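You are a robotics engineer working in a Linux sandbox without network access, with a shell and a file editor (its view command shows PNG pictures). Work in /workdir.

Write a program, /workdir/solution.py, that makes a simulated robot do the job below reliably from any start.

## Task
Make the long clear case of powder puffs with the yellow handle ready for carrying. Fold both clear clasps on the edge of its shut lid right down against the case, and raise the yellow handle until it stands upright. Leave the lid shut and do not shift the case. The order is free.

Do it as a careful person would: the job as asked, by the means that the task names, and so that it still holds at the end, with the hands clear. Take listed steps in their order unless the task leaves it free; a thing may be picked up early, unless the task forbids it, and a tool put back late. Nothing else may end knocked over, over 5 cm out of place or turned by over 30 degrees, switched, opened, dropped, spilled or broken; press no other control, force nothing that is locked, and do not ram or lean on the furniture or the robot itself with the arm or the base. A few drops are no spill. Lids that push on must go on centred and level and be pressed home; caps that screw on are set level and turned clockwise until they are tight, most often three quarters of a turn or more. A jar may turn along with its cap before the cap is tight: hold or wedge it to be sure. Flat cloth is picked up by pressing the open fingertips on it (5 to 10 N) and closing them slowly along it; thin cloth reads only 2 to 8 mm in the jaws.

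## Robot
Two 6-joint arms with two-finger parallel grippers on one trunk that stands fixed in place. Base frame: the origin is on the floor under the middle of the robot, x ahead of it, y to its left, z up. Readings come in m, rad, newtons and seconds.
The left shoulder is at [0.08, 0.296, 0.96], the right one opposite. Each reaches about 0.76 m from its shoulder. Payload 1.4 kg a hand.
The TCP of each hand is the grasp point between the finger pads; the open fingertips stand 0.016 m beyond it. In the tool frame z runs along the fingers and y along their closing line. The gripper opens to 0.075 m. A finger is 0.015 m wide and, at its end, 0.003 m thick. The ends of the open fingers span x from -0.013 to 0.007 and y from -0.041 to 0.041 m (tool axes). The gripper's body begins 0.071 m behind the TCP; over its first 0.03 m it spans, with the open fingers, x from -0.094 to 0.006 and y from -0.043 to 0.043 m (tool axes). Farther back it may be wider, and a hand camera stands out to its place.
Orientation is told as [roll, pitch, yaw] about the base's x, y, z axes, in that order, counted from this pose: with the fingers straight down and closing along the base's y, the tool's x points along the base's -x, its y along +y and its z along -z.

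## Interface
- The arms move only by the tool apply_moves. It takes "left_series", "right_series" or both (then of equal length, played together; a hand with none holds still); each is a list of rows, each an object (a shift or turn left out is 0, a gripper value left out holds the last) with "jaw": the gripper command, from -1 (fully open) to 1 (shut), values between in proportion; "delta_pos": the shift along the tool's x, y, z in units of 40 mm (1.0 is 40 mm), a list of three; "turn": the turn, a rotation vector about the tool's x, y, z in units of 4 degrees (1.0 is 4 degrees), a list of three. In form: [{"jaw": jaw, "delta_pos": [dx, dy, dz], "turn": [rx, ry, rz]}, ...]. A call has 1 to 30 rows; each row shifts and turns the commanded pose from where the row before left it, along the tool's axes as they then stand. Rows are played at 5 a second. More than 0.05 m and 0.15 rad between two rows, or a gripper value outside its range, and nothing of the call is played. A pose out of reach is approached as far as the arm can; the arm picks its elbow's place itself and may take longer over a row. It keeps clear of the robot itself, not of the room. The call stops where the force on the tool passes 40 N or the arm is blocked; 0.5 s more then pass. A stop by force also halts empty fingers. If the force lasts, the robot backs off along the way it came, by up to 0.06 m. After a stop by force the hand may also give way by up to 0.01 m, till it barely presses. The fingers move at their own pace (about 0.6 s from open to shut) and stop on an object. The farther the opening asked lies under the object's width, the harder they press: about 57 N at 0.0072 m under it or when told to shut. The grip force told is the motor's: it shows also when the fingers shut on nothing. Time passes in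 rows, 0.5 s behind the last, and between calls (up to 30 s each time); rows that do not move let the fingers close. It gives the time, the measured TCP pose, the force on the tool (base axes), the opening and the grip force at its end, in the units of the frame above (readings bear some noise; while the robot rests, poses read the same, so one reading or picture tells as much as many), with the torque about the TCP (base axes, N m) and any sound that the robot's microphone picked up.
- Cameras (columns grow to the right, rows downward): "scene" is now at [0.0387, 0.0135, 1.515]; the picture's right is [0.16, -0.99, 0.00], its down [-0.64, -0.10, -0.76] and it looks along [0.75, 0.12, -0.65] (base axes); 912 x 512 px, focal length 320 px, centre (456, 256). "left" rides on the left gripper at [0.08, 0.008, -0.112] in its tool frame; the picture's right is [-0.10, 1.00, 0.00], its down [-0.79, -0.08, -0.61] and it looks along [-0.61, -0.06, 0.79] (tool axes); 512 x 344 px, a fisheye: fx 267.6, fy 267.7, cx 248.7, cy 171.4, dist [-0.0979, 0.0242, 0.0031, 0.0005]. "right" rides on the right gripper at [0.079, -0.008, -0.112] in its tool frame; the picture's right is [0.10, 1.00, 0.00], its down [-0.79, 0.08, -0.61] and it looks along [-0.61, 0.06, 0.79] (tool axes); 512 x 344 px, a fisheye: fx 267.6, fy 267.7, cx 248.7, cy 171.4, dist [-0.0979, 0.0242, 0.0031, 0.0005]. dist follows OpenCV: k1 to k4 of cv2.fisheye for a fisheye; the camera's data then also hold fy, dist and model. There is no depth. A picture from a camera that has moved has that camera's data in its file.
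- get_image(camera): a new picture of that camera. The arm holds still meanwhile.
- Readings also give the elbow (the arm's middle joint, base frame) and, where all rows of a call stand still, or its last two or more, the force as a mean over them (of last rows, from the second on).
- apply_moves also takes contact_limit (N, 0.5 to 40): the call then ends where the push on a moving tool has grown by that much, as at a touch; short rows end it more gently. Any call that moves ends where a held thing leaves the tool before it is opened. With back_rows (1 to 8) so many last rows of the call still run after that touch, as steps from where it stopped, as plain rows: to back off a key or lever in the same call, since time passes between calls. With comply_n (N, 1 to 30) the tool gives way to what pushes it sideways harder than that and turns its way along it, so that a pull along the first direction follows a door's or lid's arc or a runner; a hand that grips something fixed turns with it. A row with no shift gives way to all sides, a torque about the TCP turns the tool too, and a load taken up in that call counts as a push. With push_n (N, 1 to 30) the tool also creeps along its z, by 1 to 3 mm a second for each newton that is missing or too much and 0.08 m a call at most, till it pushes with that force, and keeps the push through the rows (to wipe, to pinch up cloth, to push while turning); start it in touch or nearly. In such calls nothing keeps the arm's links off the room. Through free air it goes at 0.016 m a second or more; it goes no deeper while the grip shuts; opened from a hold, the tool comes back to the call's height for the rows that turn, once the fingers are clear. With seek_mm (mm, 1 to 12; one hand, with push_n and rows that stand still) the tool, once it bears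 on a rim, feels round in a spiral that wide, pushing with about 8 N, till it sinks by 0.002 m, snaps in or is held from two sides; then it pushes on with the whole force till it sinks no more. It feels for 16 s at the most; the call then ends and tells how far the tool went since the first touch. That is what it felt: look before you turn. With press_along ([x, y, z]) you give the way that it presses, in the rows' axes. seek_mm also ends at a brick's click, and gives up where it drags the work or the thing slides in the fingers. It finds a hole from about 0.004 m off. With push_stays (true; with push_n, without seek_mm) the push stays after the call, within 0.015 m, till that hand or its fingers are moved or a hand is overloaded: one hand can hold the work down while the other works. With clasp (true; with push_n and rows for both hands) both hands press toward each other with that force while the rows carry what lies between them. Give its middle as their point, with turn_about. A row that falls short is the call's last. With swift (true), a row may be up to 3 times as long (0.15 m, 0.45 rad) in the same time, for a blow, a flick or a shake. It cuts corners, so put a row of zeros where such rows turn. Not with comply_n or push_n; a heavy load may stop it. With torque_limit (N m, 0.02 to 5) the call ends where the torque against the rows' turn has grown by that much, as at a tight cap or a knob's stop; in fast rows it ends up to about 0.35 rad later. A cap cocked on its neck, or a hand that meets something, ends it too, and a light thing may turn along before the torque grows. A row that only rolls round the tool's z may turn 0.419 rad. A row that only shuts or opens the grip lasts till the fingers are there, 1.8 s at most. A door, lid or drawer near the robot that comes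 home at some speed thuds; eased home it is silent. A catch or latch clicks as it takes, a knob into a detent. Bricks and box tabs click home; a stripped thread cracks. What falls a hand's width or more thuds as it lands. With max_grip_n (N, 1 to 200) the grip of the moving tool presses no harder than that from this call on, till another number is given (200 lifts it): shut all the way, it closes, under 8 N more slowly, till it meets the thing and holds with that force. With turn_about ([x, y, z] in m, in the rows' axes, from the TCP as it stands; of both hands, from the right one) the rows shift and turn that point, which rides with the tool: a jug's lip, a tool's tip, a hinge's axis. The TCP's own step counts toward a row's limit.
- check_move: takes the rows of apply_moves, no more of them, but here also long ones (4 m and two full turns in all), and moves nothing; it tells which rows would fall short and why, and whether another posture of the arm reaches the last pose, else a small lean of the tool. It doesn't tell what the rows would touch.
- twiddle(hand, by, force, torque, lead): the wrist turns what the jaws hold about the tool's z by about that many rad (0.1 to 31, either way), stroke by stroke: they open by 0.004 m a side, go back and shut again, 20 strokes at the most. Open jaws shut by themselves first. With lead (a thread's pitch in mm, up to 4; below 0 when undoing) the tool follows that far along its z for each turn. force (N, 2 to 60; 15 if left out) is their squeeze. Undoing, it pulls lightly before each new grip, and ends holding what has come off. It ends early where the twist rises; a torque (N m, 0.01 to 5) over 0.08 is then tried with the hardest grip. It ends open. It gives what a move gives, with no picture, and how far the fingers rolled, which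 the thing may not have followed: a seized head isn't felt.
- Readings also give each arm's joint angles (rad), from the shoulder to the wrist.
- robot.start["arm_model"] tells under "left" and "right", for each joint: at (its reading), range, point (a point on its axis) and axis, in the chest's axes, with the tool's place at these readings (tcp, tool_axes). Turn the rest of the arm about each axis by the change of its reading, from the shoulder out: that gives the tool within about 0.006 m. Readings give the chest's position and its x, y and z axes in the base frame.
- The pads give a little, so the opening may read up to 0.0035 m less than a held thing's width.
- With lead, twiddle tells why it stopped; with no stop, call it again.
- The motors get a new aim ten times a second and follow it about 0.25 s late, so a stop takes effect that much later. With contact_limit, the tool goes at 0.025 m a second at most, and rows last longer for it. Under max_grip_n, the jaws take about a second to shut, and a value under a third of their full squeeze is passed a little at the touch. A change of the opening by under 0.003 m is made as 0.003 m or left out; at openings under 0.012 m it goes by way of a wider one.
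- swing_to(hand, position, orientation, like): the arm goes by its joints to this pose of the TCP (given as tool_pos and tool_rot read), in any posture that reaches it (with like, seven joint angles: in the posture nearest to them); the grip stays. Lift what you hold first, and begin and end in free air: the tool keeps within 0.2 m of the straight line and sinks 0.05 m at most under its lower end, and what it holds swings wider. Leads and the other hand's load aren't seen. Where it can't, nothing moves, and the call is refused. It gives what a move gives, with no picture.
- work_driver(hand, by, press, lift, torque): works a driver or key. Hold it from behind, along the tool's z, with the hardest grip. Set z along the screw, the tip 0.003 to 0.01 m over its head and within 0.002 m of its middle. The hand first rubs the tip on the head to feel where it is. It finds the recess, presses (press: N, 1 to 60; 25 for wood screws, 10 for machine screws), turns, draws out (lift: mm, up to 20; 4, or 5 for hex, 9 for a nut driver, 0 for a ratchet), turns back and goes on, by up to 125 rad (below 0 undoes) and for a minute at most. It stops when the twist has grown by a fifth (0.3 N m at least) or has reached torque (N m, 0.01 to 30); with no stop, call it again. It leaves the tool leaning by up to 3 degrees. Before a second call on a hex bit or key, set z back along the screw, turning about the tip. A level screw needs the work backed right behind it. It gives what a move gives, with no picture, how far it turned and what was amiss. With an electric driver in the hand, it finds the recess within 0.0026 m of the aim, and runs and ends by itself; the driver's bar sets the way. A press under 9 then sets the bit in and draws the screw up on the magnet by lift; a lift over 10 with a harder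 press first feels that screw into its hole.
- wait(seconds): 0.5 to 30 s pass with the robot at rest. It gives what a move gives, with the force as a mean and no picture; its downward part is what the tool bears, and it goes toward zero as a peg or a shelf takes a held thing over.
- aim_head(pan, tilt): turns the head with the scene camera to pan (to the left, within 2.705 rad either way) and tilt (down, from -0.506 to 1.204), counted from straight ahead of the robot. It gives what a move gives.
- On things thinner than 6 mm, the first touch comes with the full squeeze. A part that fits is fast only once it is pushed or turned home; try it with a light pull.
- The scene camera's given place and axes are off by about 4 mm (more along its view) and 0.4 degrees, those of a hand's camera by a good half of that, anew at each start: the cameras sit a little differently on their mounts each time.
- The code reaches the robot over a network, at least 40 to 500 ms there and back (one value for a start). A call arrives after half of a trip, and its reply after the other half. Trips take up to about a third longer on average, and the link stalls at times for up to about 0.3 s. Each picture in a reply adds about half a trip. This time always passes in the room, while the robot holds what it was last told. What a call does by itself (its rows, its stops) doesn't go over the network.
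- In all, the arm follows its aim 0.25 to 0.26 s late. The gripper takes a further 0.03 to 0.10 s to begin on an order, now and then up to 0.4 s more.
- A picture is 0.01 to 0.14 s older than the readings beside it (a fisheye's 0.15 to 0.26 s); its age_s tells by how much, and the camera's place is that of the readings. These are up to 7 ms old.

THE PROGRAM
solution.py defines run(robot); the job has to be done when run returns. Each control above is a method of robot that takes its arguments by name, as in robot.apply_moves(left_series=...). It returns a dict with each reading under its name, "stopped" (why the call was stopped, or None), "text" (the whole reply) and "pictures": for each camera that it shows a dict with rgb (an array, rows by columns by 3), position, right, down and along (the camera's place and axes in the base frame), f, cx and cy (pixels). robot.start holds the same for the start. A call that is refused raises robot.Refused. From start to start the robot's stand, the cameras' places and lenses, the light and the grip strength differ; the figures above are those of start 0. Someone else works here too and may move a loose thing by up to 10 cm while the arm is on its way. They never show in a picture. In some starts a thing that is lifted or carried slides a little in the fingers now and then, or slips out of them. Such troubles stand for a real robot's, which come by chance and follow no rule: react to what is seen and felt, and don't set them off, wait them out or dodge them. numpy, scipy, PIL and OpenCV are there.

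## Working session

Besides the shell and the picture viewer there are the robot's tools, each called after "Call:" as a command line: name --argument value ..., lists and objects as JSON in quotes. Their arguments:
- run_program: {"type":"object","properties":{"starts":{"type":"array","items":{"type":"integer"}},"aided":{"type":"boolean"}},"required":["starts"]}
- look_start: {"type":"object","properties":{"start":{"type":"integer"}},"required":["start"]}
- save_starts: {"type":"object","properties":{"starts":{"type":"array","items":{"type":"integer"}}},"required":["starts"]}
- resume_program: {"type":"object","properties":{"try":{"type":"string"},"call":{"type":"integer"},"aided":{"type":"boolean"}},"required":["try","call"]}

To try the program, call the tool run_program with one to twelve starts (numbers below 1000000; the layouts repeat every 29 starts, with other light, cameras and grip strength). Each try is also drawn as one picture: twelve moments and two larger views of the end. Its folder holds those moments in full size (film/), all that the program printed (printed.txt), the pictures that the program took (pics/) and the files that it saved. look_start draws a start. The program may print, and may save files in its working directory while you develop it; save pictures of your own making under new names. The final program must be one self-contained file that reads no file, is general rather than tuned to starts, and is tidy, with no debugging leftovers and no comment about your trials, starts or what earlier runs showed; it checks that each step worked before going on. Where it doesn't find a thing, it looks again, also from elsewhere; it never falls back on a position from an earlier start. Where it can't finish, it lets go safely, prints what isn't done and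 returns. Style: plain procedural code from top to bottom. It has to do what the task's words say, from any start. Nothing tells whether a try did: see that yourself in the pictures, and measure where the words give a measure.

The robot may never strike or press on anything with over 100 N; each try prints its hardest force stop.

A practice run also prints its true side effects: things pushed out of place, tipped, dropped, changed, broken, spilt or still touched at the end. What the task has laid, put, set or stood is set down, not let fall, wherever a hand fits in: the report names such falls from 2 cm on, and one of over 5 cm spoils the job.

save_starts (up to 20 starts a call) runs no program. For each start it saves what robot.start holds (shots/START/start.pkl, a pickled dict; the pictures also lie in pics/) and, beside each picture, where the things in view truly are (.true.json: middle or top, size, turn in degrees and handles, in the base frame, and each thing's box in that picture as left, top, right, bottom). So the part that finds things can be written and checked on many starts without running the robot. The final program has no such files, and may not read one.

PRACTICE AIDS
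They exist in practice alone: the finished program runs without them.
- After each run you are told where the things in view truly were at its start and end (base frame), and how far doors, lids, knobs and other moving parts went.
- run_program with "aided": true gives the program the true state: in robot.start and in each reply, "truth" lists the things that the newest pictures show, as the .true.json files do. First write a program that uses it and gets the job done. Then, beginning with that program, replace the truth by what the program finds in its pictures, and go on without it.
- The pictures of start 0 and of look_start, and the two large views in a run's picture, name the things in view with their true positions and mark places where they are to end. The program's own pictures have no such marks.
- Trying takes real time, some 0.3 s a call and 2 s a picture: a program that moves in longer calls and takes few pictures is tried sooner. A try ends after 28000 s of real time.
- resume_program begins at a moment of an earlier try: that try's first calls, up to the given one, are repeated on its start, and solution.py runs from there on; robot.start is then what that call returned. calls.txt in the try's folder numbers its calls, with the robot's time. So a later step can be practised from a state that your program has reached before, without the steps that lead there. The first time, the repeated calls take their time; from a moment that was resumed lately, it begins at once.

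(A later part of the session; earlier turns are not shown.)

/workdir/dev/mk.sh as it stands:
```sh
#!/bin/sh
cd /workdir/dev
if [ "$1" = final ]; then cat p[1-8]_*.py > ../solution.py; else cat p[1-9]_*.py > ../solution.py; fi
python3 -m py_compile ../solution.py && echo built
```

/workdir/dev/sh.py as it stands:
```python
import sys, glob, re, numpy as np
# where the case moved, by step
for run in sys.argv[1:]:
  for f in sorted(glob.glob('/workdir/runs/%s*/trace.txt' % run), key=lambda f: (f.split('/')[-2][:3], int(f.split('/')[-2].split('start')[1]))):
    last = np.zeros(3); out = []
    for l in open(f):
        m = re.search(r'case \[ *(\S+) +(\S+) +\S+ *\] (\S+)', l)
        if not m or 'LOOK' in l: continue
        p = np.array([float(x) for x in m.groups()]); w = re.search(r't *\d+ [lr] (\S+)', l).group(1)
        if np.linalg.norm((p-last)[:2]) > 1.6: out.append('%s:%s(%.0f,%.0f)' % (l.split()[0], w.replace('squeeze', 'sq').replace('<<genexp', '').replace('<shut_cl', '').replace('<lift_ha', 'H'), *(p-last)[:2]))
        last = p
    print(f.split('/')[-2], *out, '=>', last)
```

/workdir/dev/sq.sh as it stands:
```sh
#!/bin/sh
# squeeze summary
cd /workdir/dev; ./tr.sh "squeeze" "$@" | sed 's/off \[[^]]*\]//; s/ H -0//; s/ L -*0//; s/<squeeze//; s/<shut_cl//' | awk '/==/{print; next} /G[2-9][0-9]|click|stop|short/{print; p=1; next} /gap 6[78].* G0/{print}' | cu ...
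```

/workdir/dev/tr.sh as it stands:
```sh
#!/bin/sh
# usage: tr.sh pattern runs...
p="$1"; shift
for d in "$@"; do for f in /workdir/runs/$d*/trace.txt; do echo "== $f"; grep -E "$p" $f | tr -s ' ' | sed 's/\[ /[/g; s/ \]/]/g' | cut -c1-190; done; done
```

Call:
run_program --starts '[4,5,7,9,12,13,15,22]' --aided true

```text
start 4: the program ran to its end; ended at 84 s after 42 calls; force stops 0; side effects: none; picture: runs/041_start4/film.png
truly, at the start (base frame, m): left clasp middle [0.42, 0.029, 0.817], turned to 74.8 degrees (shut 0.0, open 100.0); carry handle middle [0.537, 0.042, 0.829], turned to -0.0 degrees (shut 0.0, open 90.0); stained powder puff middle [0.425, 0.101, 0.779]; powder puff middle [0.433, 0.092, 0.778]; powder puff middle [0.443, 0.09, 0.779]; powder puff middle [0.449, 0.084, 0.78]; powder puff middle [0.457, 0.068, 0.777]; powder puff middle [0.466, 0.066, 0.776]; powder puff middle [0.472, 0.061, 0.78]; powder puff middle [0.475, 0.051, 0.777]; puff case lid middle [0.516, 0.021, 0.822], turned to -0.0 degrees (shut 0.0, open 184.0); powder puff middle [0.49, 0.048, 0.778]; powder puff middle [0.49, 0.036, 0.777]; powder puff middle [0.508, 0.032, 0.779]; powder puff middle [0.508, 0.021, 0.777]; puff case middle [0.514, 0.019, 0.779], turned -45.0 degrees
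truly, at the end (base frame, m): left clasp middle [0.425, 0.034, 0.807], turned to -0.0 degrees (shut 0.0, open 100.0); right clasp middle [0.53, -0.07, 0.807], turned to -0.0 degrees (shut 0.0, open 100.0); carry handle middle [0.537, 0.042, 0.829], turned to -0.0 degrees (shut 0.0, open 90.0); powder compact lid middle [0.208, 0.579, 0.799], turned to 110.0 degrees (shut 0.0, open 125.0); powder compact middle [0.163, 0.544, 0.756], turned -53.0 degrees; stained powder puff middle [0.426, 0.101, 0.779]; powder puff middle [0.434, 0.093, 0.778]; powder puff middle [0.443, 0.09, 0.779]; powder puff middle [0.449, 0.085, 0.78]; powder puff middle [0.457, 0.069, 0.777]; swatch tile middle [0.042, 0.622, 0.753], turned -41.0 degrees; powder puff middle [0.467, 0.066, 0.776]; powder puff middle [0.473, 0.061, 0.78]; lipstick middle [0.134, 0.714, 0.783], turned -44.0 degrees; powder puff middle [0.476, 0.051, 0.777]; locking flap middle [0.693, 0.385, 0.893], turned to -0.0 degrees (shut 0.0, open 100.0)
truly, parts that move: left clasp turns from 0 (shut) to 100 (open) degrees: 74.8 at the start, -0 to 74.8 on the way, -0 at the end; carry handle turns from 0 (shut) to 90 (open) degrees: -0 at the start, -0 to -0 on the way, -0 at the end; puff case lid turns from 0 (shut) to 184 (open) degrees: -0 at the start, -0 to -0 on the way, -0 at the end; powder compact lid turns from 0 (shut) to 125 (open) degrees: 110 at the start, 110 to 110 on the way, 110 at the end; right clasp turns from 0 (shut) to 100 (open) degrees: 74.8 at the start, -0 to 74.8 on the way, -0 at the end; locking flap turns from 0 (shut) to 100 (open) degrees: -0 at the start, -0 to -0 on the way, -0 at the end
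Both clasps clicked shut and the handle stands upright.

start 5: the program ran to its end; ended at 88 s after 47 calls; force stops 0; side effects: none; picture: runs/041_start5/film.png
truly, at the start (base frame, m): left clasp middle [0.317, -0.326, 0.817], turned to 74.8 degrees (shut 0.0, open 100.0); right clasp middle [0.317, -0.474, 0.817], turned to 74.8 degrees (shut 0.0, open 100.0); carry handle middle [0.409, -0.4, 0.829], turned to -0.0 degrees (shut 0.0, open 90.0); puff case lid middle [0.38, -0.4, 0.822], turned to -0.0 degrees (shut 0.0, open 184.0); powder puff middle [0.372, -0.35, 0.777]; powder puff middle [0.377, -0.341, 0.78]; powder puff middle [0.371, -0.325, 0.777]; powder puff middle [0.372, -0.371, 0.777]; powder puff middle [0.377, -0.308, 0.78]; powder puff middle [0.376, -0.333, 0.776]; powder puff middle [0.38, -0.363, 0.778]; powder puff middle [0.372, -0.291, 0.778]; powder puff middle [0.377, -0.299, 0.779]; powder puff middle [0.374, -0.394, 0.777]; powder puff middle [0.382, -0.386, 0.779]; stained powder puff middle [0.372, -0.279, 0.779]
truly, at the end (base frame, m): left clasp middle [0.33, -0.326, 0.807], turned to -0.0 degrees (shut 0.0, open 100.0); right clasp middle [0.33, -0.474, 0.807], turned to -0.0 degrees (shut 0.0, open 100.0); carry handle middle [0.415, -0.4, 0.829], turned to -0.0 degrees (shut 0.0, open 90.0); puff case lid middle [0.386, -0.4, 0.822], turned to -0.0 degrees (shut 0.0, open 184.0); powder puff middle [0.378, -0.371, 0.777]; powder puff middle [0.378, -0.35, 0.777]; powder puff middle [0.38, -0.394, 0.777]; powder puff middle [0.383, -0.341, 0.78]; powder puff middle [0.388, -0.386, 0.779]; powder puff middle [0.386, -0.362, 0.778]; powder puff middle [0.378, -0.325, 0.777]; powder puff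 middle [0.381, -0.421, 0.778]; powder puff middle [0.376, -0.43, 0.777]; powder puff middle [0.379, -0.411, 0.775]; powder puff middle [0.382, -0.333, 0.776]; powder puff middle [0.375, -0.438, 0.776]
truly, parts that move: left clasp turns from 0 (shut) to 100 (open) degrees: 74.8 at the start, -0 to 74.8 on the way, -0 at the end; right clasp turns from 0 (shut) to 100 (open) degrees: 74.8 at the start, -0 to 74.8 on the way, -0 at the end; carry handle turns from 0 (shut) to 90 (open) degrees: -0 at the start, -0 to -0 on the way, -0 at the end; puff case lid turns from 0 (shut) to 184 (open) degrees: -0 at the start, -0 to -0 on the way, -0 at the end
Both clasps clicked shut and the handle stands upright.

start 7: the program ran to its end; ended at 91 s after 41 calls; force stops 0; side effects: none; picture: runs/041_start7/film.png
truly, at the start (base frame, m): left clasp middle [0.42, 0.029, 0.817], turned to 74.8 degrees (shut 0.0, open 100.0); carry handle middle [0.537, 0.042, 0.829], turned to -0.0 degrees (shut 0.0, open 90.0); stained powder puff middle [0.425, 0.101, 0.779]; powder puff middle [0.433, 0.093, 0.778]; powder puff middle [0.443, 0.09, 0.779]; powder puff middle [0.449, 0.085, 0.78]; powder puff middle [0.457, 0.068, 0.777]; powder puff middle [0.472, 0.061, 0.78]; powder puff middle [0.475, 0.051, 0.777]; puff case lid middle [0.516, 0.021, 0.822], turned to -0.0 degrees (shut 0.0, open 184.0); powder puff middle [0.49, 0.048, 0.778]; powder puff middle [0.49, 0.036, 0.777]; powder puff middle [0.508, 0.033, 0.779]; powder puff middle [0.508, 0.021, 0.777]; puff case middle [0.514, 0.019, 0.779], turned -45.0 degrees; powder puff middle [0.519, 0.009, 0.775]
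truly, at the end (base frame, m): left clasp middle [0.426, 0.035, 0.807], turned to -0.0 degrees (shut 0.0, open 100.0); right clasp middle [0.53, -0.069, 0.807], turned to -0.0 degrees (shut 0.0, open 100.0); carry handle middle [0.538, 0.043, 0.829], turned to -0.0 degrees (shut 0.0, open 90.0); powder compact lid middle [0.208, 0.579, 0.799], turned to 110.0 degrees (shut 0.0, open 125.0); powder compact middle [0.162, 0.545, 0.756], turned -53.0 degrees; stained powder puff middle [0.426, 0.102, 0.779]; powder puff middle [0.435, 0.094, 0.778]; powder puff middle [0.444, 0.091, 0.779]; powder puff middle [0.45, 0.086, 0.78]; powder puff middle [0.458, 0.07, 0.777]; powder puff middle [0.467, 0.067, 0.776]; powder puff middle [0.474, 0.062, 0.78]; locking flap middle [0.693, 0.385, 0.893], turned to -0.0 degrees (shut 0.0, open 100.0); powder puff middle [0.476, 0.052, 0.777]
truly, parts that move: left clasp turns from 0 (shut) to 100 (open) degrees: 74.8 at the start, -0 to 74.8 on the way, -0 at the end; carry handle turns from 0 (shut) to 90 (open) degrees: -0 at the start, -0 to -0 on the way, -0 at the end; puff case lid turns from 0 (shut) to 184 (open) degrees: -0 at the start, -0 to -0 on the way, -0 at the end; powder compact lid turns from 0 (shut) to 125 (open) degrees: 110 at the start, 110 to 110 on the way, 110 at the end; right clasp turns from 0 (shut) to 100 (open) degrees: 74.8 at the start, -0 to 74.8 on the way, -0 at the end; locking flap turns from 0 (shut) to 100 (open) degrees: -0 at the start, -0 to -0 on the way, -0 at the end
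Both clasps clicked shut and the handle stands upright.

start 9: the program ran to its end; ended at 86 s after 40 calls; force stops 0; side effects: none; picture: runs/041_start9/film.png
truly, at the start (base frame, m): left clasp middle [0.42, 0.029, 0.817], turned to 74.8 degrees (shut 0.0, open 100.0); carry handle middle [0.537, 0.042, 0.829], turned to -0.0 degrees (shut 0.0, open 90.0); stained powder puff middle [0.425, 0.101, 0.779]; powder puff middle [0.433, 0.093, 0.778]; powder puff middle [0.443, 0.09, 0.779]; powder puff middle [0.449, 0.085, 0.78]; powder puff middle [0.457, 0.068, 0.777]; powder puff middle [0.472, 0.061, 0.78]; powder puff middle [0.475, 0.051, 0.777]; powder puff middle [0.49, 0.048, 0.778]; puff case lid middle [0.516, 0.021, 0.822], turned to -0.0 degrees (shut 0.0, open 184.0); powder puff middle [0.49, 0.036, 0.777]; powder puff middle [0.508, 0.033, 0.779]; powder puff middle [0.508, 0.021, 0.777]; puff case middle [0.514, 0.019, 0.779], turned -45.0 degrees; powder puff middle [0.519, 0.009, 0.775]
truly, at the end (base frame, m): left clasp middle [0.425, 0.034, 0.807], turned to -0.0 degrees (shut 0.0, open 100.0); right clasp middle [0.531, -0.069, 0.807], turned to -0.0 degrees (shut 0.0, open 100.0); carry handle middle [0.538, 0.043, 0.829], turned to -0.0 degrees (shut 0.0, open 90.0); powder compact lid middle [0.208, 0.579, 0.799], turned to 110.0 degrees (shut 0.0, open 125.0); powder compact middle [0.162, 0.545, 0.756], turned -53.0 degrees; stained powder puff middle [0.426, 0.101, 0.779]; powder puff middle [0.434, 0.093, 0.778]; powder puff middle [0.443, 0.091, 0.779]; powder puff middle [0.449, 0.085, 0.78]; swatch tile middle [0.042, 0.622, 0.753], turned -41.0 degrees; powder puff middle [0.458, 0.069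, 0.777]; powder puff middle [0.467, 0.067, 0.776]; powder puff middle [0.473, 0.062, 0.78]; locking flap middle [0.693, 0.385, 0.893], turned to -0.0 degrees (shut 0.0, open 100.0); powder puff middle [0.476, 0.052, 0.777]
truly, parts that move: left clasp turns from 0 (shut) to 100 (open) degrees: 74.8 at the start, -0 to 74.8 on the way, -0 at the end; carry handle turns from 0 (shut) to 90 (open) degrees: -0 at the start, -0 to -0 on the way, -0 at the end; puff case lid turns from 0 (shut) to 184 (open) degrees: -0 at the start, -0 to -0 on the way, -0 at the end; powder compact lid turns from 0 (shut) to 125 (open) degrees: 110 at the start, 110 to 110 on the way, 110 at the end; right clasp turns from 0 (shut) to 100 (open) degrees: 74.8 at the start, -0 to 74.8 on the way, -0 at the end; locking flap turns from 0 (shut) to 100 (open) degrees: -0 at the start, -0 to -0 on the way, -0 at the end
Both clasps clicked shut and the handle stands upright.

start 12: the program ran to its end; ended at 98 s after 45 calls; force stops 0; side effects: none; picture: runs/041_start12/film.png
truly, at the start (base frame, m): left clasp middle [0.455, 0.065, 0.817], turned to 74.8 degrees (shut 0.0, open 100.0); carry handle middle [0.572, 0.077, 0.829], turned to -0.0 degrees (shut 0.0, open 90.0); stained powder puff middle [0.46, 0.136, 0.779]; powder puff middle [0.468, 0.128, 0.778]; powder puff middle [0.478, 0.125, 0.779]; powder puff middle [0.484, 0.12, 0.78]; powder puff middle [0.492, 0.104, 0.777]; powder puff middle [0.501, 0.101, 0.776]; powder puff middle [0.508, 0.096, 0.78]; powder puff middle [0.51, 0.086, 0.777]; powder puff middle [0.525, 0.084, 0.778]; puff case lid middle [0.552, 0.057, 0.822], turned to -0.0 degrees (shut 0.0, open 184.0); powder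 puff middle [0.525, 0.071, 0.777]; powder puff middle [0.543, 0.068, 0.779]; powder puff middle [0.543, 0.057, 0.777]; puff case middle [0.55, 0.055, 0.779], turned -45.0 degrees
truly, at the end (base frame, m): left clasp middle [0.462, 0.071, 0.807], turned to -0.0 degrees (shut 0.0, open 100.0); right clasp middle [0.567, -0.033, 0.807], turned to -0.0 degrees (shut 0.0, open 100.0); carry handle middle [0.574, 0.079, 0.829], turned to -0.0 degrees (shut 0.0, open 90.0); powder compact lid middle [0.243, 0.614, 0.799], turned to 110.0 degrees (shut 0.0, open 125.0); powder compact middle [0.198, 0.58, 0.756], turned -53.0 degrees; stained powder puff middle [0.462, 0.138, 0.779]; powder puff middle [0.471, 0.129, 0.778]; powder puff middle [0.48, 0.127, 0.779]; powder puff middle [0.486, 0.122, 0.78]; powder puff middle [0.494, 0.105, 0.777]; powder puff middle [0.504, 0.103, 0.776]; powder puff middle [0.51, 0.098, 0.78]; powder puff middle [0.513, 0.088, 0.777]
truly, parts that move: left clasp turns from 0 (shut) to 100 (open) degrees: 74.8 at the start, -0 to 74.8 on the way, -0 at the end; carry handle turns from 0 (shut) to 90 (open) degrees: -0 at the start, -0 to -0 on the way, -0 at the end; puff case lid turns from 0 (shut) to 184 (open) degrees: -0 at the start, -0 to -0 on the way, -0 at the end; powder compact lid turns from 0 (shut) to 125 (open) degrees: 110 at the start, 110 to 110 on the way, 110 at the end; right clasp turns from 0 (shut) to 100 (open) degrees: 74.8 at the start, -0 to 74.8 on the way, -0 at the end
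Both clasps clicked shut and the handle stands upright.

start 13: the program ran to its end; ended at 83 s after 39 calls; force stops 0; side effects: none; picture: runs/041_start13/film.png
truly, at the start (base frame, m): left clasp middle [0.42, 0.029, 0.817], turned to 74.8 degrees (shut 0.0, open 100.0); carry handle middle [0.537, 0.042, 0.829], turned to -0.0 degrees (shut 0.0, open 90.0); stained powder puff middle [0.425, 0.101, 0.779]; powder puff middle [0.433, 0.092, 0.778]; powder puff middle [0.443, 0.09, 0.779]; powder puff middle [0.449, 0.084, 0.78]; powder puff middle [0.457, 0.068, 0.777]; puff case lid middle [0.516, 0.021, 0.822], turned to -0.0 degrees (shut 0.0, open 184.0); powder puff middle [0.466, 0.066, 0.776]; powder puff middle [0.472, 0.061, 0.78]; powder puff middle [0.475, 0.051, 0.777]; powder puff middle [0.535, -0.014, 0.776]; powder puff middle [0.531, -0.007, 0.777]; stained powder puff middle [0.548, -0.022, 0.777]; powder puff middle [0.527, 0.003, 0.778]; powder puff middle [0.519, 0.008, 0.775]
truly, at the end (base frame, m): left clasp middle [0.426, 0.034, 0.807], turned to -0.0 degrees (shut 0.0, open 100.0); right clasp middle [0.531, -0.07, 0.807], turned to -0.0 degrees (shut 0.0, open 100.0); carry handle middle [0.538, 0.043, 0.829], turned to -0.0 degrees (shut 0.0, open 90.0); powder compact lid middle [0.208, 0.579, 0.799], turned to 110.0 degrees (shut 0.0, open 125.0); powder compact middle [0.163, 0.544, 0.756], turned -53.0 degrees; stained powder puff middle [0.426, 0.101, 0.779]; powder puff middle [0.434, 0.093, 0.778]; powder puff middle [0.444, 0.09, 0.779]; powder puff middle [0.45, 0.085, 0.78]; powder puff middle [0.458, 0.069, 0.777]; powder puff middle [0.467, 0.066, 0.776]; powder puff middle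 [0.474, 0.061, 0.78]; locking flap middle [0.693, 0.385, 0.893], turned to -0.0 degrees (shut 0.0, open 100.0); powder puff middle [0.476, 0.051, 0.777]
truly, parts that move: left clasp turns from 0 (shut) to 100 (open) degrees: 74.8 at the start, -0 to 74.8 on the way, -0 at the end; carry handle turns from 0 (shut) to 90 (open) degrees: -0 at the start, -0 to -0 on the way, -0 at the end; puff case lid turns from 0 (shut) to 184 (open) degrees: -0 at the start, -0 to -0 on the way, -0 at the end; powder compact lid turns from 0 (shut) to 125 (open) degrees: 110 at the start, 110 to 110 on the way, 110 at the end; right clasp turns from 0 (shut) to 100 (open) degrees: 74.8 at the start, -0 to 74.8 on the way, -0 at the end; locking flap turns from 0 (shut) to 100 (open) degrees: -0 at the start, -0 to -0 on the way, -0 at the end
Both clasps clicked shut and the handle stands upright.

start 15: the program ran to its end; ended at 92 s after 39 calls; force stops 0; side effects: none; picture: runs/041_start15/film.png
truly, at the start (base frame, m): left clasp middle [0.42, 0.029, 0.817], turned to 74.8 degrees (shut 0.0, open 100.0); right clasp middle [0.524, -0.075, 0.817], turned to 74.8 degrees (shut 0.0, open 100.0); carry handle middle [0.537, 0.042, 0.829], turned to -0.0 degrees (shut 0.0, open 90.0); stained powder puff middle [0.425, 0.101, 0.779]; powder puff middle [0.433, 0.092, 0.778]; powder puff middle [0.443, 0.09, 0.779]; powder puff middle [0.449, 0.084, 0.78]; powder puff middle [0.457, 0.068, 0.777]; powder puff middle [0.466, 0.066, 0.776]; powder puff middle [0.472, 0.061, 0.78]; powder puff middle [0.475, 0.051, 0.777]; puff case lid middle [0.516, 0.021, 0.822], turned to -0.0 degrees (shut 0.0, open 184.0); powder puff middle [0.49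, 0.048, 0.778]; powder puff middle [0.49, 0.036, 0.777]; powder puff middle [0.508, 0.032, 0.779]; powder puff middle [0.508, 0.021, 0.777]
truly, at the end (base frame, m): left clasp middle [0.426, 0.034, 0.807], turned to -0.0 degrees (shut 0.0, open 100.0); right clasp middle [0.531, -0.069, 0.807], turned to -0.0 degrees (shut 0.0, open 100.0); carry handle middle [0.538, 0.043, 0.829], turned to -0.0 degrees (shut 0.0, open 90.0); powder compact lid middle [0.208, 0.579, 0.799], turned to 110.0 degrees (shut 0.0, open 125.0); powder compact middle [0.163, 0.544, 0.756], turned -53.0 degrees; stained powder puff middle [0.426, 0.101, 0.779]; powder puff middle [0.434, 0.093, 0.778]; powder puff middle [0.443, 0.091, 0.779]; powder puff middle [0.45, 0.085, 0.78]; powder puff middle [0.458, 0.069, 0.777]; powder puff middle [0.467, 0.067, 0.776]; powder puff middle [0.474, 0.062, 0.78]; locking flap middle [0.693, 0.385, 0.893], turned to -0.0 degrees (shut 0.0, open 100.0); powder puff middle [0.476, 0.052, 0.777]
truly, parts that move: left clasp turns from 0 (shut) to 100 (open) degrees: 74.8 at the start, -0 to 74.8 on the way, -0 at the end; right clasp turns from 0 (shut) to 100 (open) degrees: 74.8 at the start, -0 to 74.8 on the way, -0 at the end; carry handle turns from 0 (shut) to 90 (open) degrees: -0 at the start, -0 to -0 on the way, -0 at the end; puff case lid turns from 0 (shut) to 184 (open) degrees: -0 at the start, -0 to -0 on the way, -0 at the end; powder compact lid turns from 0 (shut) to 125 (open) degrees: 110 at the start, 110 to 110 on the way, 110 at the end; locking flap turns from 0 (shut) to 100 (open) degrees: -0 at the start, -0 to -0 on the way, -0 at the end
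Both clasps clicked shut and the handle stands upright.

start 22: the program ran to its end; ended at 80 s after 39 calls; force stops 0; side effects: none; picture: runs/041_start22/film.png
truly, at the start (base frame, m): left clasp middle [0.384, 0.065, 0.817], turned to 74.8 degrees (shut 0.0, open 100.0); carry handle middle [0.501, 0.077, 0.829], turned to -0.0 degrees (shut 0.0, open 90.0); stained powder puff middle [0.39, 0.136, 0.779]; powder puff middle [0.398, 0.128, 0.778]; powder puff middle [0.407, 0.125, 0.779]; powder puff middle [0.413, 0.12, 0.78]; powder puff middle [0.421, 0.104, 0.777]; powder puff middle [0.431, 0.101, 0.776]; powder puff middle [0.437, 0.096, 0.78]; puff case lid middle [0.481, 0.057, 0.822], turned to -0.0 degrees (shut 0.0, open 184.0); powder puff middle [0.44, 0.086, 0.777]; powder puff middle [0.455, 0.084, 0.778]; powder puff middle [0.455, 0.071, 0.777]; powder puff middle [0.473, 0.068, 0.779]; powder puff middle [0.473, 0.057, 0.777]; puff case middle [0.479, 0.055, 0.779], turned -45.0 degrees
truly, at the end (base frame, m): left clasp middle [0.389, 0.069, 0.807], turned to -0.0 degrees (shut 0.0, open 100.0); right clasp middle [0.494, -0.035, 0.807], turned to -0.0 degrees (shut 0.0, open 100.0); carry handle middle [0.502, 0.078, 0.829], turned to -0.0 degrees (shut 0.0, open 90.0); powder compact lid middle [0.172, 0.614, 0.799], turned to 110.0 degrees (shut 0.0, open 125.0); stained powder puff middle [0.39, 0.137, 0.779]; powder compact middle [0.127, 0.58, 0.756], turned -53.0 degrees; powder puff middle [0.398, 0.128, 0.778]; powder puff middle [0.407, 0.126, 0.779]; powder puff middle [0.414, 0.12, 0.78]; powder puff middle [0.422, 0.104, 0.777]; powder puff middle [0.431, 0.102, 0.776]; powder puff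 middle [0.437, 0.097, 0.78]; powder puff middle [0.44, 0.086, 0.777]; powder puff middle [0.455, 0.084, 0.778]; locking flap middle [0.658, 0.421, 0.893], turned to -0.0 degrees (shut 0.0, open 100.0); powder puff middle [0.455, 0.072, 0.777]
truly, parts that move: left clasp turns from 0 (shut) to 100 (open) degrees: 74.8 at the start, -0 to 74.8 on the way, -0 at the end; carry handle turns from 0 (shut) to 90 (open) degrees: -0 at the start, -0 to -0 on the way, -0 at the end; puff case lid turns from 0 (shut) to 184 (open) degrees: -0 at the start, -0 to -0 on the way, -0 at the end; right clasp turns from 0 (shut) to 100 (open) degrees: 74.8 at the start, -0 to 74.8 on the way, -0 at the end; powder compact lid turns from 0 (shut) to 125 (open) degrees: 110 at the start, 110 to 110 on the way, 110 at the end; locking flap turns from 0 (shut) to 100 (open) degrees: -0 at the start, -0 to -0 on the way, -0 at the end
Both clasps clicked shut and the handle stands upright.
```

```bash
cd /workdir/dev && python3 sh.py 041 | cut -c1-220; ./sq.sh 041 | grep -vE "G(0|1[0-2]) "
```

```text
041_start4 => [0.  1.4 0. ]
041_start5 16:move(0,2) 33:move(0,2) => [0. 6. 0.]
041_start7 => [0.  2.8 0. ]
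041_start9 => [-0.7  2.1  0.4]
041_start12 => [0.  2.8 0.4]
041_start13 => [0.7 2.1 0.4]
041_start15 => [0.  2.8 0.4]
041_start22 => [0. 0. 0.]
== /workdir/runs/041_start12/trace.txt
 15 t 34 r grip tip [-80.6 -41.4 -36.7]  F [-2. -6. 22.] gap 61.2 G20 | case [0. 0. 0.] 0.0 C [9.9 74.8] E151,95
 16 t 36 r grip tip [-80.5 -40.9 -36.2]  F [-1. -6. 22.] gap 60.9 G30 | case [0. 0. 0.] 0.0 C [9.6 74.8] E152,95
 17 t 38 r press tip [-81.3 -40.3 -41.9]  F [-1. -3. 23.] gap 58.8 G29 | case [0. 0. 0.] 0.0 C [-0. 74.8] heard: click E158,104
 35 t 75 r grip tip [70.9 -37. -32.5]  F [-2. -5. 22.] gap 63.2 G28 | case [0. 2.8 1.] 0.0 C [-0. 10.9] E158,88
 36 t 78 r press tip [70.6 -35.7 -34.1]  F [1. -2. 22.] gap 61.5 G29 | case [0.7 2.1 0.] 0.4 C [-0. 3.4] E170,88
 37 t 79 r grip tip [70.6 -35.6 -34.1]  F [-0. -3. 22.] gap 61.2 G28 | case [0.7 2.1 0.] 0.4 C [-0. 3.4] E169,88
 38 t 82 r press tip [70.9 -34.3 -35.3]  F [0. -1. 23.] gap 60.5 G29 | case [0. 2.8 0.] 0.4 C [-0. -0.] heard: click E163,105
== /workdir/runs/041_start13/trace.txt
 14 t 31 r grip tip [-84.3 -42.1 -37.8]  F [-0. -2. 22.] gap 63.0 G28 | case [0. 0. 0.] 0.0 C [10. 74.8] E147,93
 15 t 33 r press tip [-83.1 -39.9 -39.1]  F [0. -3. 23.] gap 60.9 G30 | case [0. 0. 0.] 0.0 C [0.6 74.8] heard: click E151,100
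 31 t 65 r grip tip [67. -38.6 -32.2]  F [-0. -4. 23.] gap 61.2 G28 | case [0. 1.4 0.] 0.4 C [-0. 9.5] E154,92
 32 t 67 r press tip [68.9 -38.3 -37.8]  F [-1. -1. 24.] gap 59.2 G28 | case [0. 1.4 0.] 0.4 C [-0. -0.] heard: click E161,95
== /workdir/runs/041_start15/trace.txt
 14 t 34 r grip tip [-86. -44.3 -40.4]  F [0. -1. 22.] gap 64.4 G28 | case [0. 0. 0.] 0.0 C [10. 74.7] E143,94
 15 t 37 r press tip [-84.9 -42.2 -41.4]  F [0. -2. 24.] gap 61.8 G30 | case [0. 0. 0.] 0.0 C [-0. 74.7] heard: click E146,94
 31 t 72 r grip tip [66.5 -39.2 -33.5]  F [0. -1. 21.] gap 62.5 G28 | case [0. 1.4 0.] 0.4 C [-0. 10.1] E147,94
 32 t 75 r press tip [68.2 -39.5 -39.1]  F [1. 0. 25.] gap 59.9 G27 | case [0. 1.4 0.] 0.4 C [-0. 0.1] heard: click E159,90
== /workdir/runs/041_start22/trace.txt
 14 t 31 r grip tip [-83.1 -43.6 -39.5]  F [-2. -1. 22.] gap 62.7 G29 | case [0. 0. 0.] 0.0 C [9.7 74.8] E144,101
 15 t 33 r press tip [-84.8 -42. -40.1]  F [0. -1. 24.] gap 60.4 G30 | case [0. 0. 0.] 0.0 C [-0. 74.8] heard: click E146,94
 31 t 64 r grip tip [70.6 -41.3 -36.1]  F [-1. -1. 23.] gap 64.0 G28 | case [0. 0. 0.] 0.0 C [-0. 8.8] E151,92
 32 t 66 r press tip [69.2 -40.5 -39.5]  F [0. -2. 25.] gap 61.7 G28 | case [0. 0. 0.] 0.0 C [-0. -0.] heard: click E149,101
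== /workdir/runs/041_start4/trace.txt
 14 t 30 r grip tip [-79.9 -40.1 -36.6]  F [-1. -6. 23.] gap 60.8 G31 | case [0. 0. 0.] 0.0 C [13.7 74.7] E156,88
 15 t 32 r press tip [-79.6 -38.2 -38.7]  F [0. -5. 25.] gap 58.8 G28 | case [0. 1.4 0.] 0.0 C [5. 74.7] E158,97
 16 t 33 r grip tip [-79.8 -38.2 -38.7]  F [0. -5. 24.] gap 58.8 G32 | case [0. 1.4 0.] 0.0 C [5. 74.7] E158,98
 17 t 35 r press tip [-79.7 -37. -39.6]  F [0. -2. 24.] gap 57.6 G30 | case [0. 1.4 0.] 0.0 C [-0. 74.7] heard: click E157,100
 33 t 66 r grip tip [70.5 -39.6 -34.6]  F [-3. -7. 23.] gap 59.2 G32 | case [0. 1.4 0.] 0.0 C [-0. 10.4] E158,85
 34 t 68 r press tip [70.3 -38.1 -36.6]  F [-2. -7. 24.] gap 57.6 G28 | case [0. 1.4 0.] 0.0 C [-0. 2.] E167,97
 35 t 70 r press tip [70.1 -37.5 -36.9]  F [1. -3. 25.] gap 56.4 G28 | case [0. 1.4 0.] 0.0 C [-0. -0.] heard: click E164,110
== /workdir/runs/041_start5/trace.txt
 20 t 34 r grip tip [-83.3 -38.5 -27.4]  F [-1. -3. 22.] gap 63.3 G28 | case [0. 3. 0.] -1.1 C [10.2 74.7] E77,59
 21 t 36 r press tip [-81.1 -35.7 -28.3]  F [-1. -4. 25.] gap 61.0 G30 | case [0. 3. 0.] -1.1 C [-0. 74.7] heard: click E79,49
 37 t 68 r grip tip [68.2 -37.2 -30.9]  F [-2. -2. 23.] gap 62.9 G28 | case [0. 6. 0.] 0.0 C [-0. 10.4] E94,71
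 38 t 71 r press tip [68.8 -35.5 -31.9]  F [-3. -2. 24.] gap 60.6 G31 | case [0. 6. 0.] 0.0 C [-0. 1.4] E98,64
 39 t 72 r grip tip [68.8 -35.5 -31.9]  F [-3. -4. 25.] gap 60.6 G32 | case [0. 6. 0.] 0.0 C [-0. 1.3] E98,64
 40 t 74 r press tip [69.1 -35.5 -32.]  F [-1. -2. 27.] gap 59.3 G32 | case [0. 6. 0.] 0.0 C [-0. -0.] heard: click E104,66
== /workdir/runs/041_start7/trace.txt
 15 t 35 r grip tip [-83.4 -43.6 -39.5]  F [0. -2. 22.] gap 65.0 G30 | case [0. 1.4 0.] -0.4 C [10.2 74.8] E149,98
 16 t 38 r press tip [-85. -41.7 -40.]  F [0. 0. 24.] gap 62.3 G28 | case [0. 1.4 0.] -0.4 C [-0. 74.8] heard: click E152,93
 33 t 73 r grip tip [69.5 -39.9 -33.4]  F [1. -2. 22.] gap 63.8 G30 | case [-0.7 2.1 0.] 0.0 C [-0. 9.8] E153,94
 34 t 75 r press tip [67.9 -39.5 -38.7]  F [1. -1. 24.] gap 61.6 G32 | case [-0.7 2.1 0.] 0.0 C [-0. -0.] heard: click E162,92
== /workdir/runs/041_start9/trace.txt
 15 t 33 r grip tip [-77.4 -41.7 -39.7]  F [-1. -2. 22.] gap 63.4 G32 | case [0. 1.4 0.] 0.0 C [9.8 74.8] E150,95
 16 t 36 r press tip [-78.7 -39.8 -40.2]  F [1. -0. 23.] gap 61.0 G30 | case [0. 1.4 0.] 0.0 C [-0. 74.8] heard: click E149,94
 32 t 69 r grip tip [70.7 -40.9 -36.7]  F [-2. -3. 23.] gap 62.9 G32 | case [-0.7 2.1 0.] 0.4 C [-0. 9.4] E152,101
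 33 t 71 r press tip [69.7 -39.9 -39.]  F [0. -1. 26.] gap 60.7 G31 | case [-0.7 2.1 0.] 0.4 C [-0. -0.] heard: click E156,107
```

```bash
cd /workdir/dev && cp keep/p9_full.py p9_log.py && ./mk.sh final && cp ../solution.py keep/final3.py && diff keep/final2.py keep/final3.py; grep -n "truth\|open(\|pickle" ../solution.py; awk 'length>120' ../solution.py | wc -l; python3 -c "
for s in [5800,5834,5880,5889,5917,5953,5977,6013,6036,6073,6103,6143]: print(s, s%29, end='; ')"
```

```text
built
556c556,558
<     for squeeze in (20, 32, 44):
---
>     # The clasp's lip swings down as it closes. The hand follows it, or the case would rock.
>     # Squeeze and shove grow only as far as the clasp needs, or the upper fingertip would slip.
>     for squeeze, degrees, shove in ((20, 0, 0), (32, 3, 2), (38, 2, 2), (44, 2, 4.5), (44, 1.5, 7)):
559,565c561,565
<     # The clasp's lip swings down as it closes. The hand follows it, or the case would rock.
<     # A stiff clasp also takes a shove, as little as will do, or the upper fingertip would slip.
<     for degrees, shove in ((3, 2), (2, 2), (2, 4.5), (1.5, 7)):
<         force = case["rot"] @ [0, shove * (arm["clicks"] == clicks), -25]
<         going = going and press(robot, arm, force, upper_tip(), np.radians(degrees) * case["rot"][:, 0])
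<         if arm["clicks"] > clicks or arm["gap"] < 0.052:
<             break
---
>         if going and degrees:
>             force = case["rot"] @ [0, shove * (arm["clicks"] == clicks), -25]
>             going = press(robot, arm, force, upper_tip(), np.radians(degrees) * case["rot"][:, 0])
>             if arm["clicks"] > clicks or arm["gap"] < 0.052:
>                 break
0
5800 0; 5834 5; 5880 22; 5889 2; 5917 1; 5953 8; 5977 3; 6013 10; 6036 4; 6073 12; 6103 13; 6143 24; 
```

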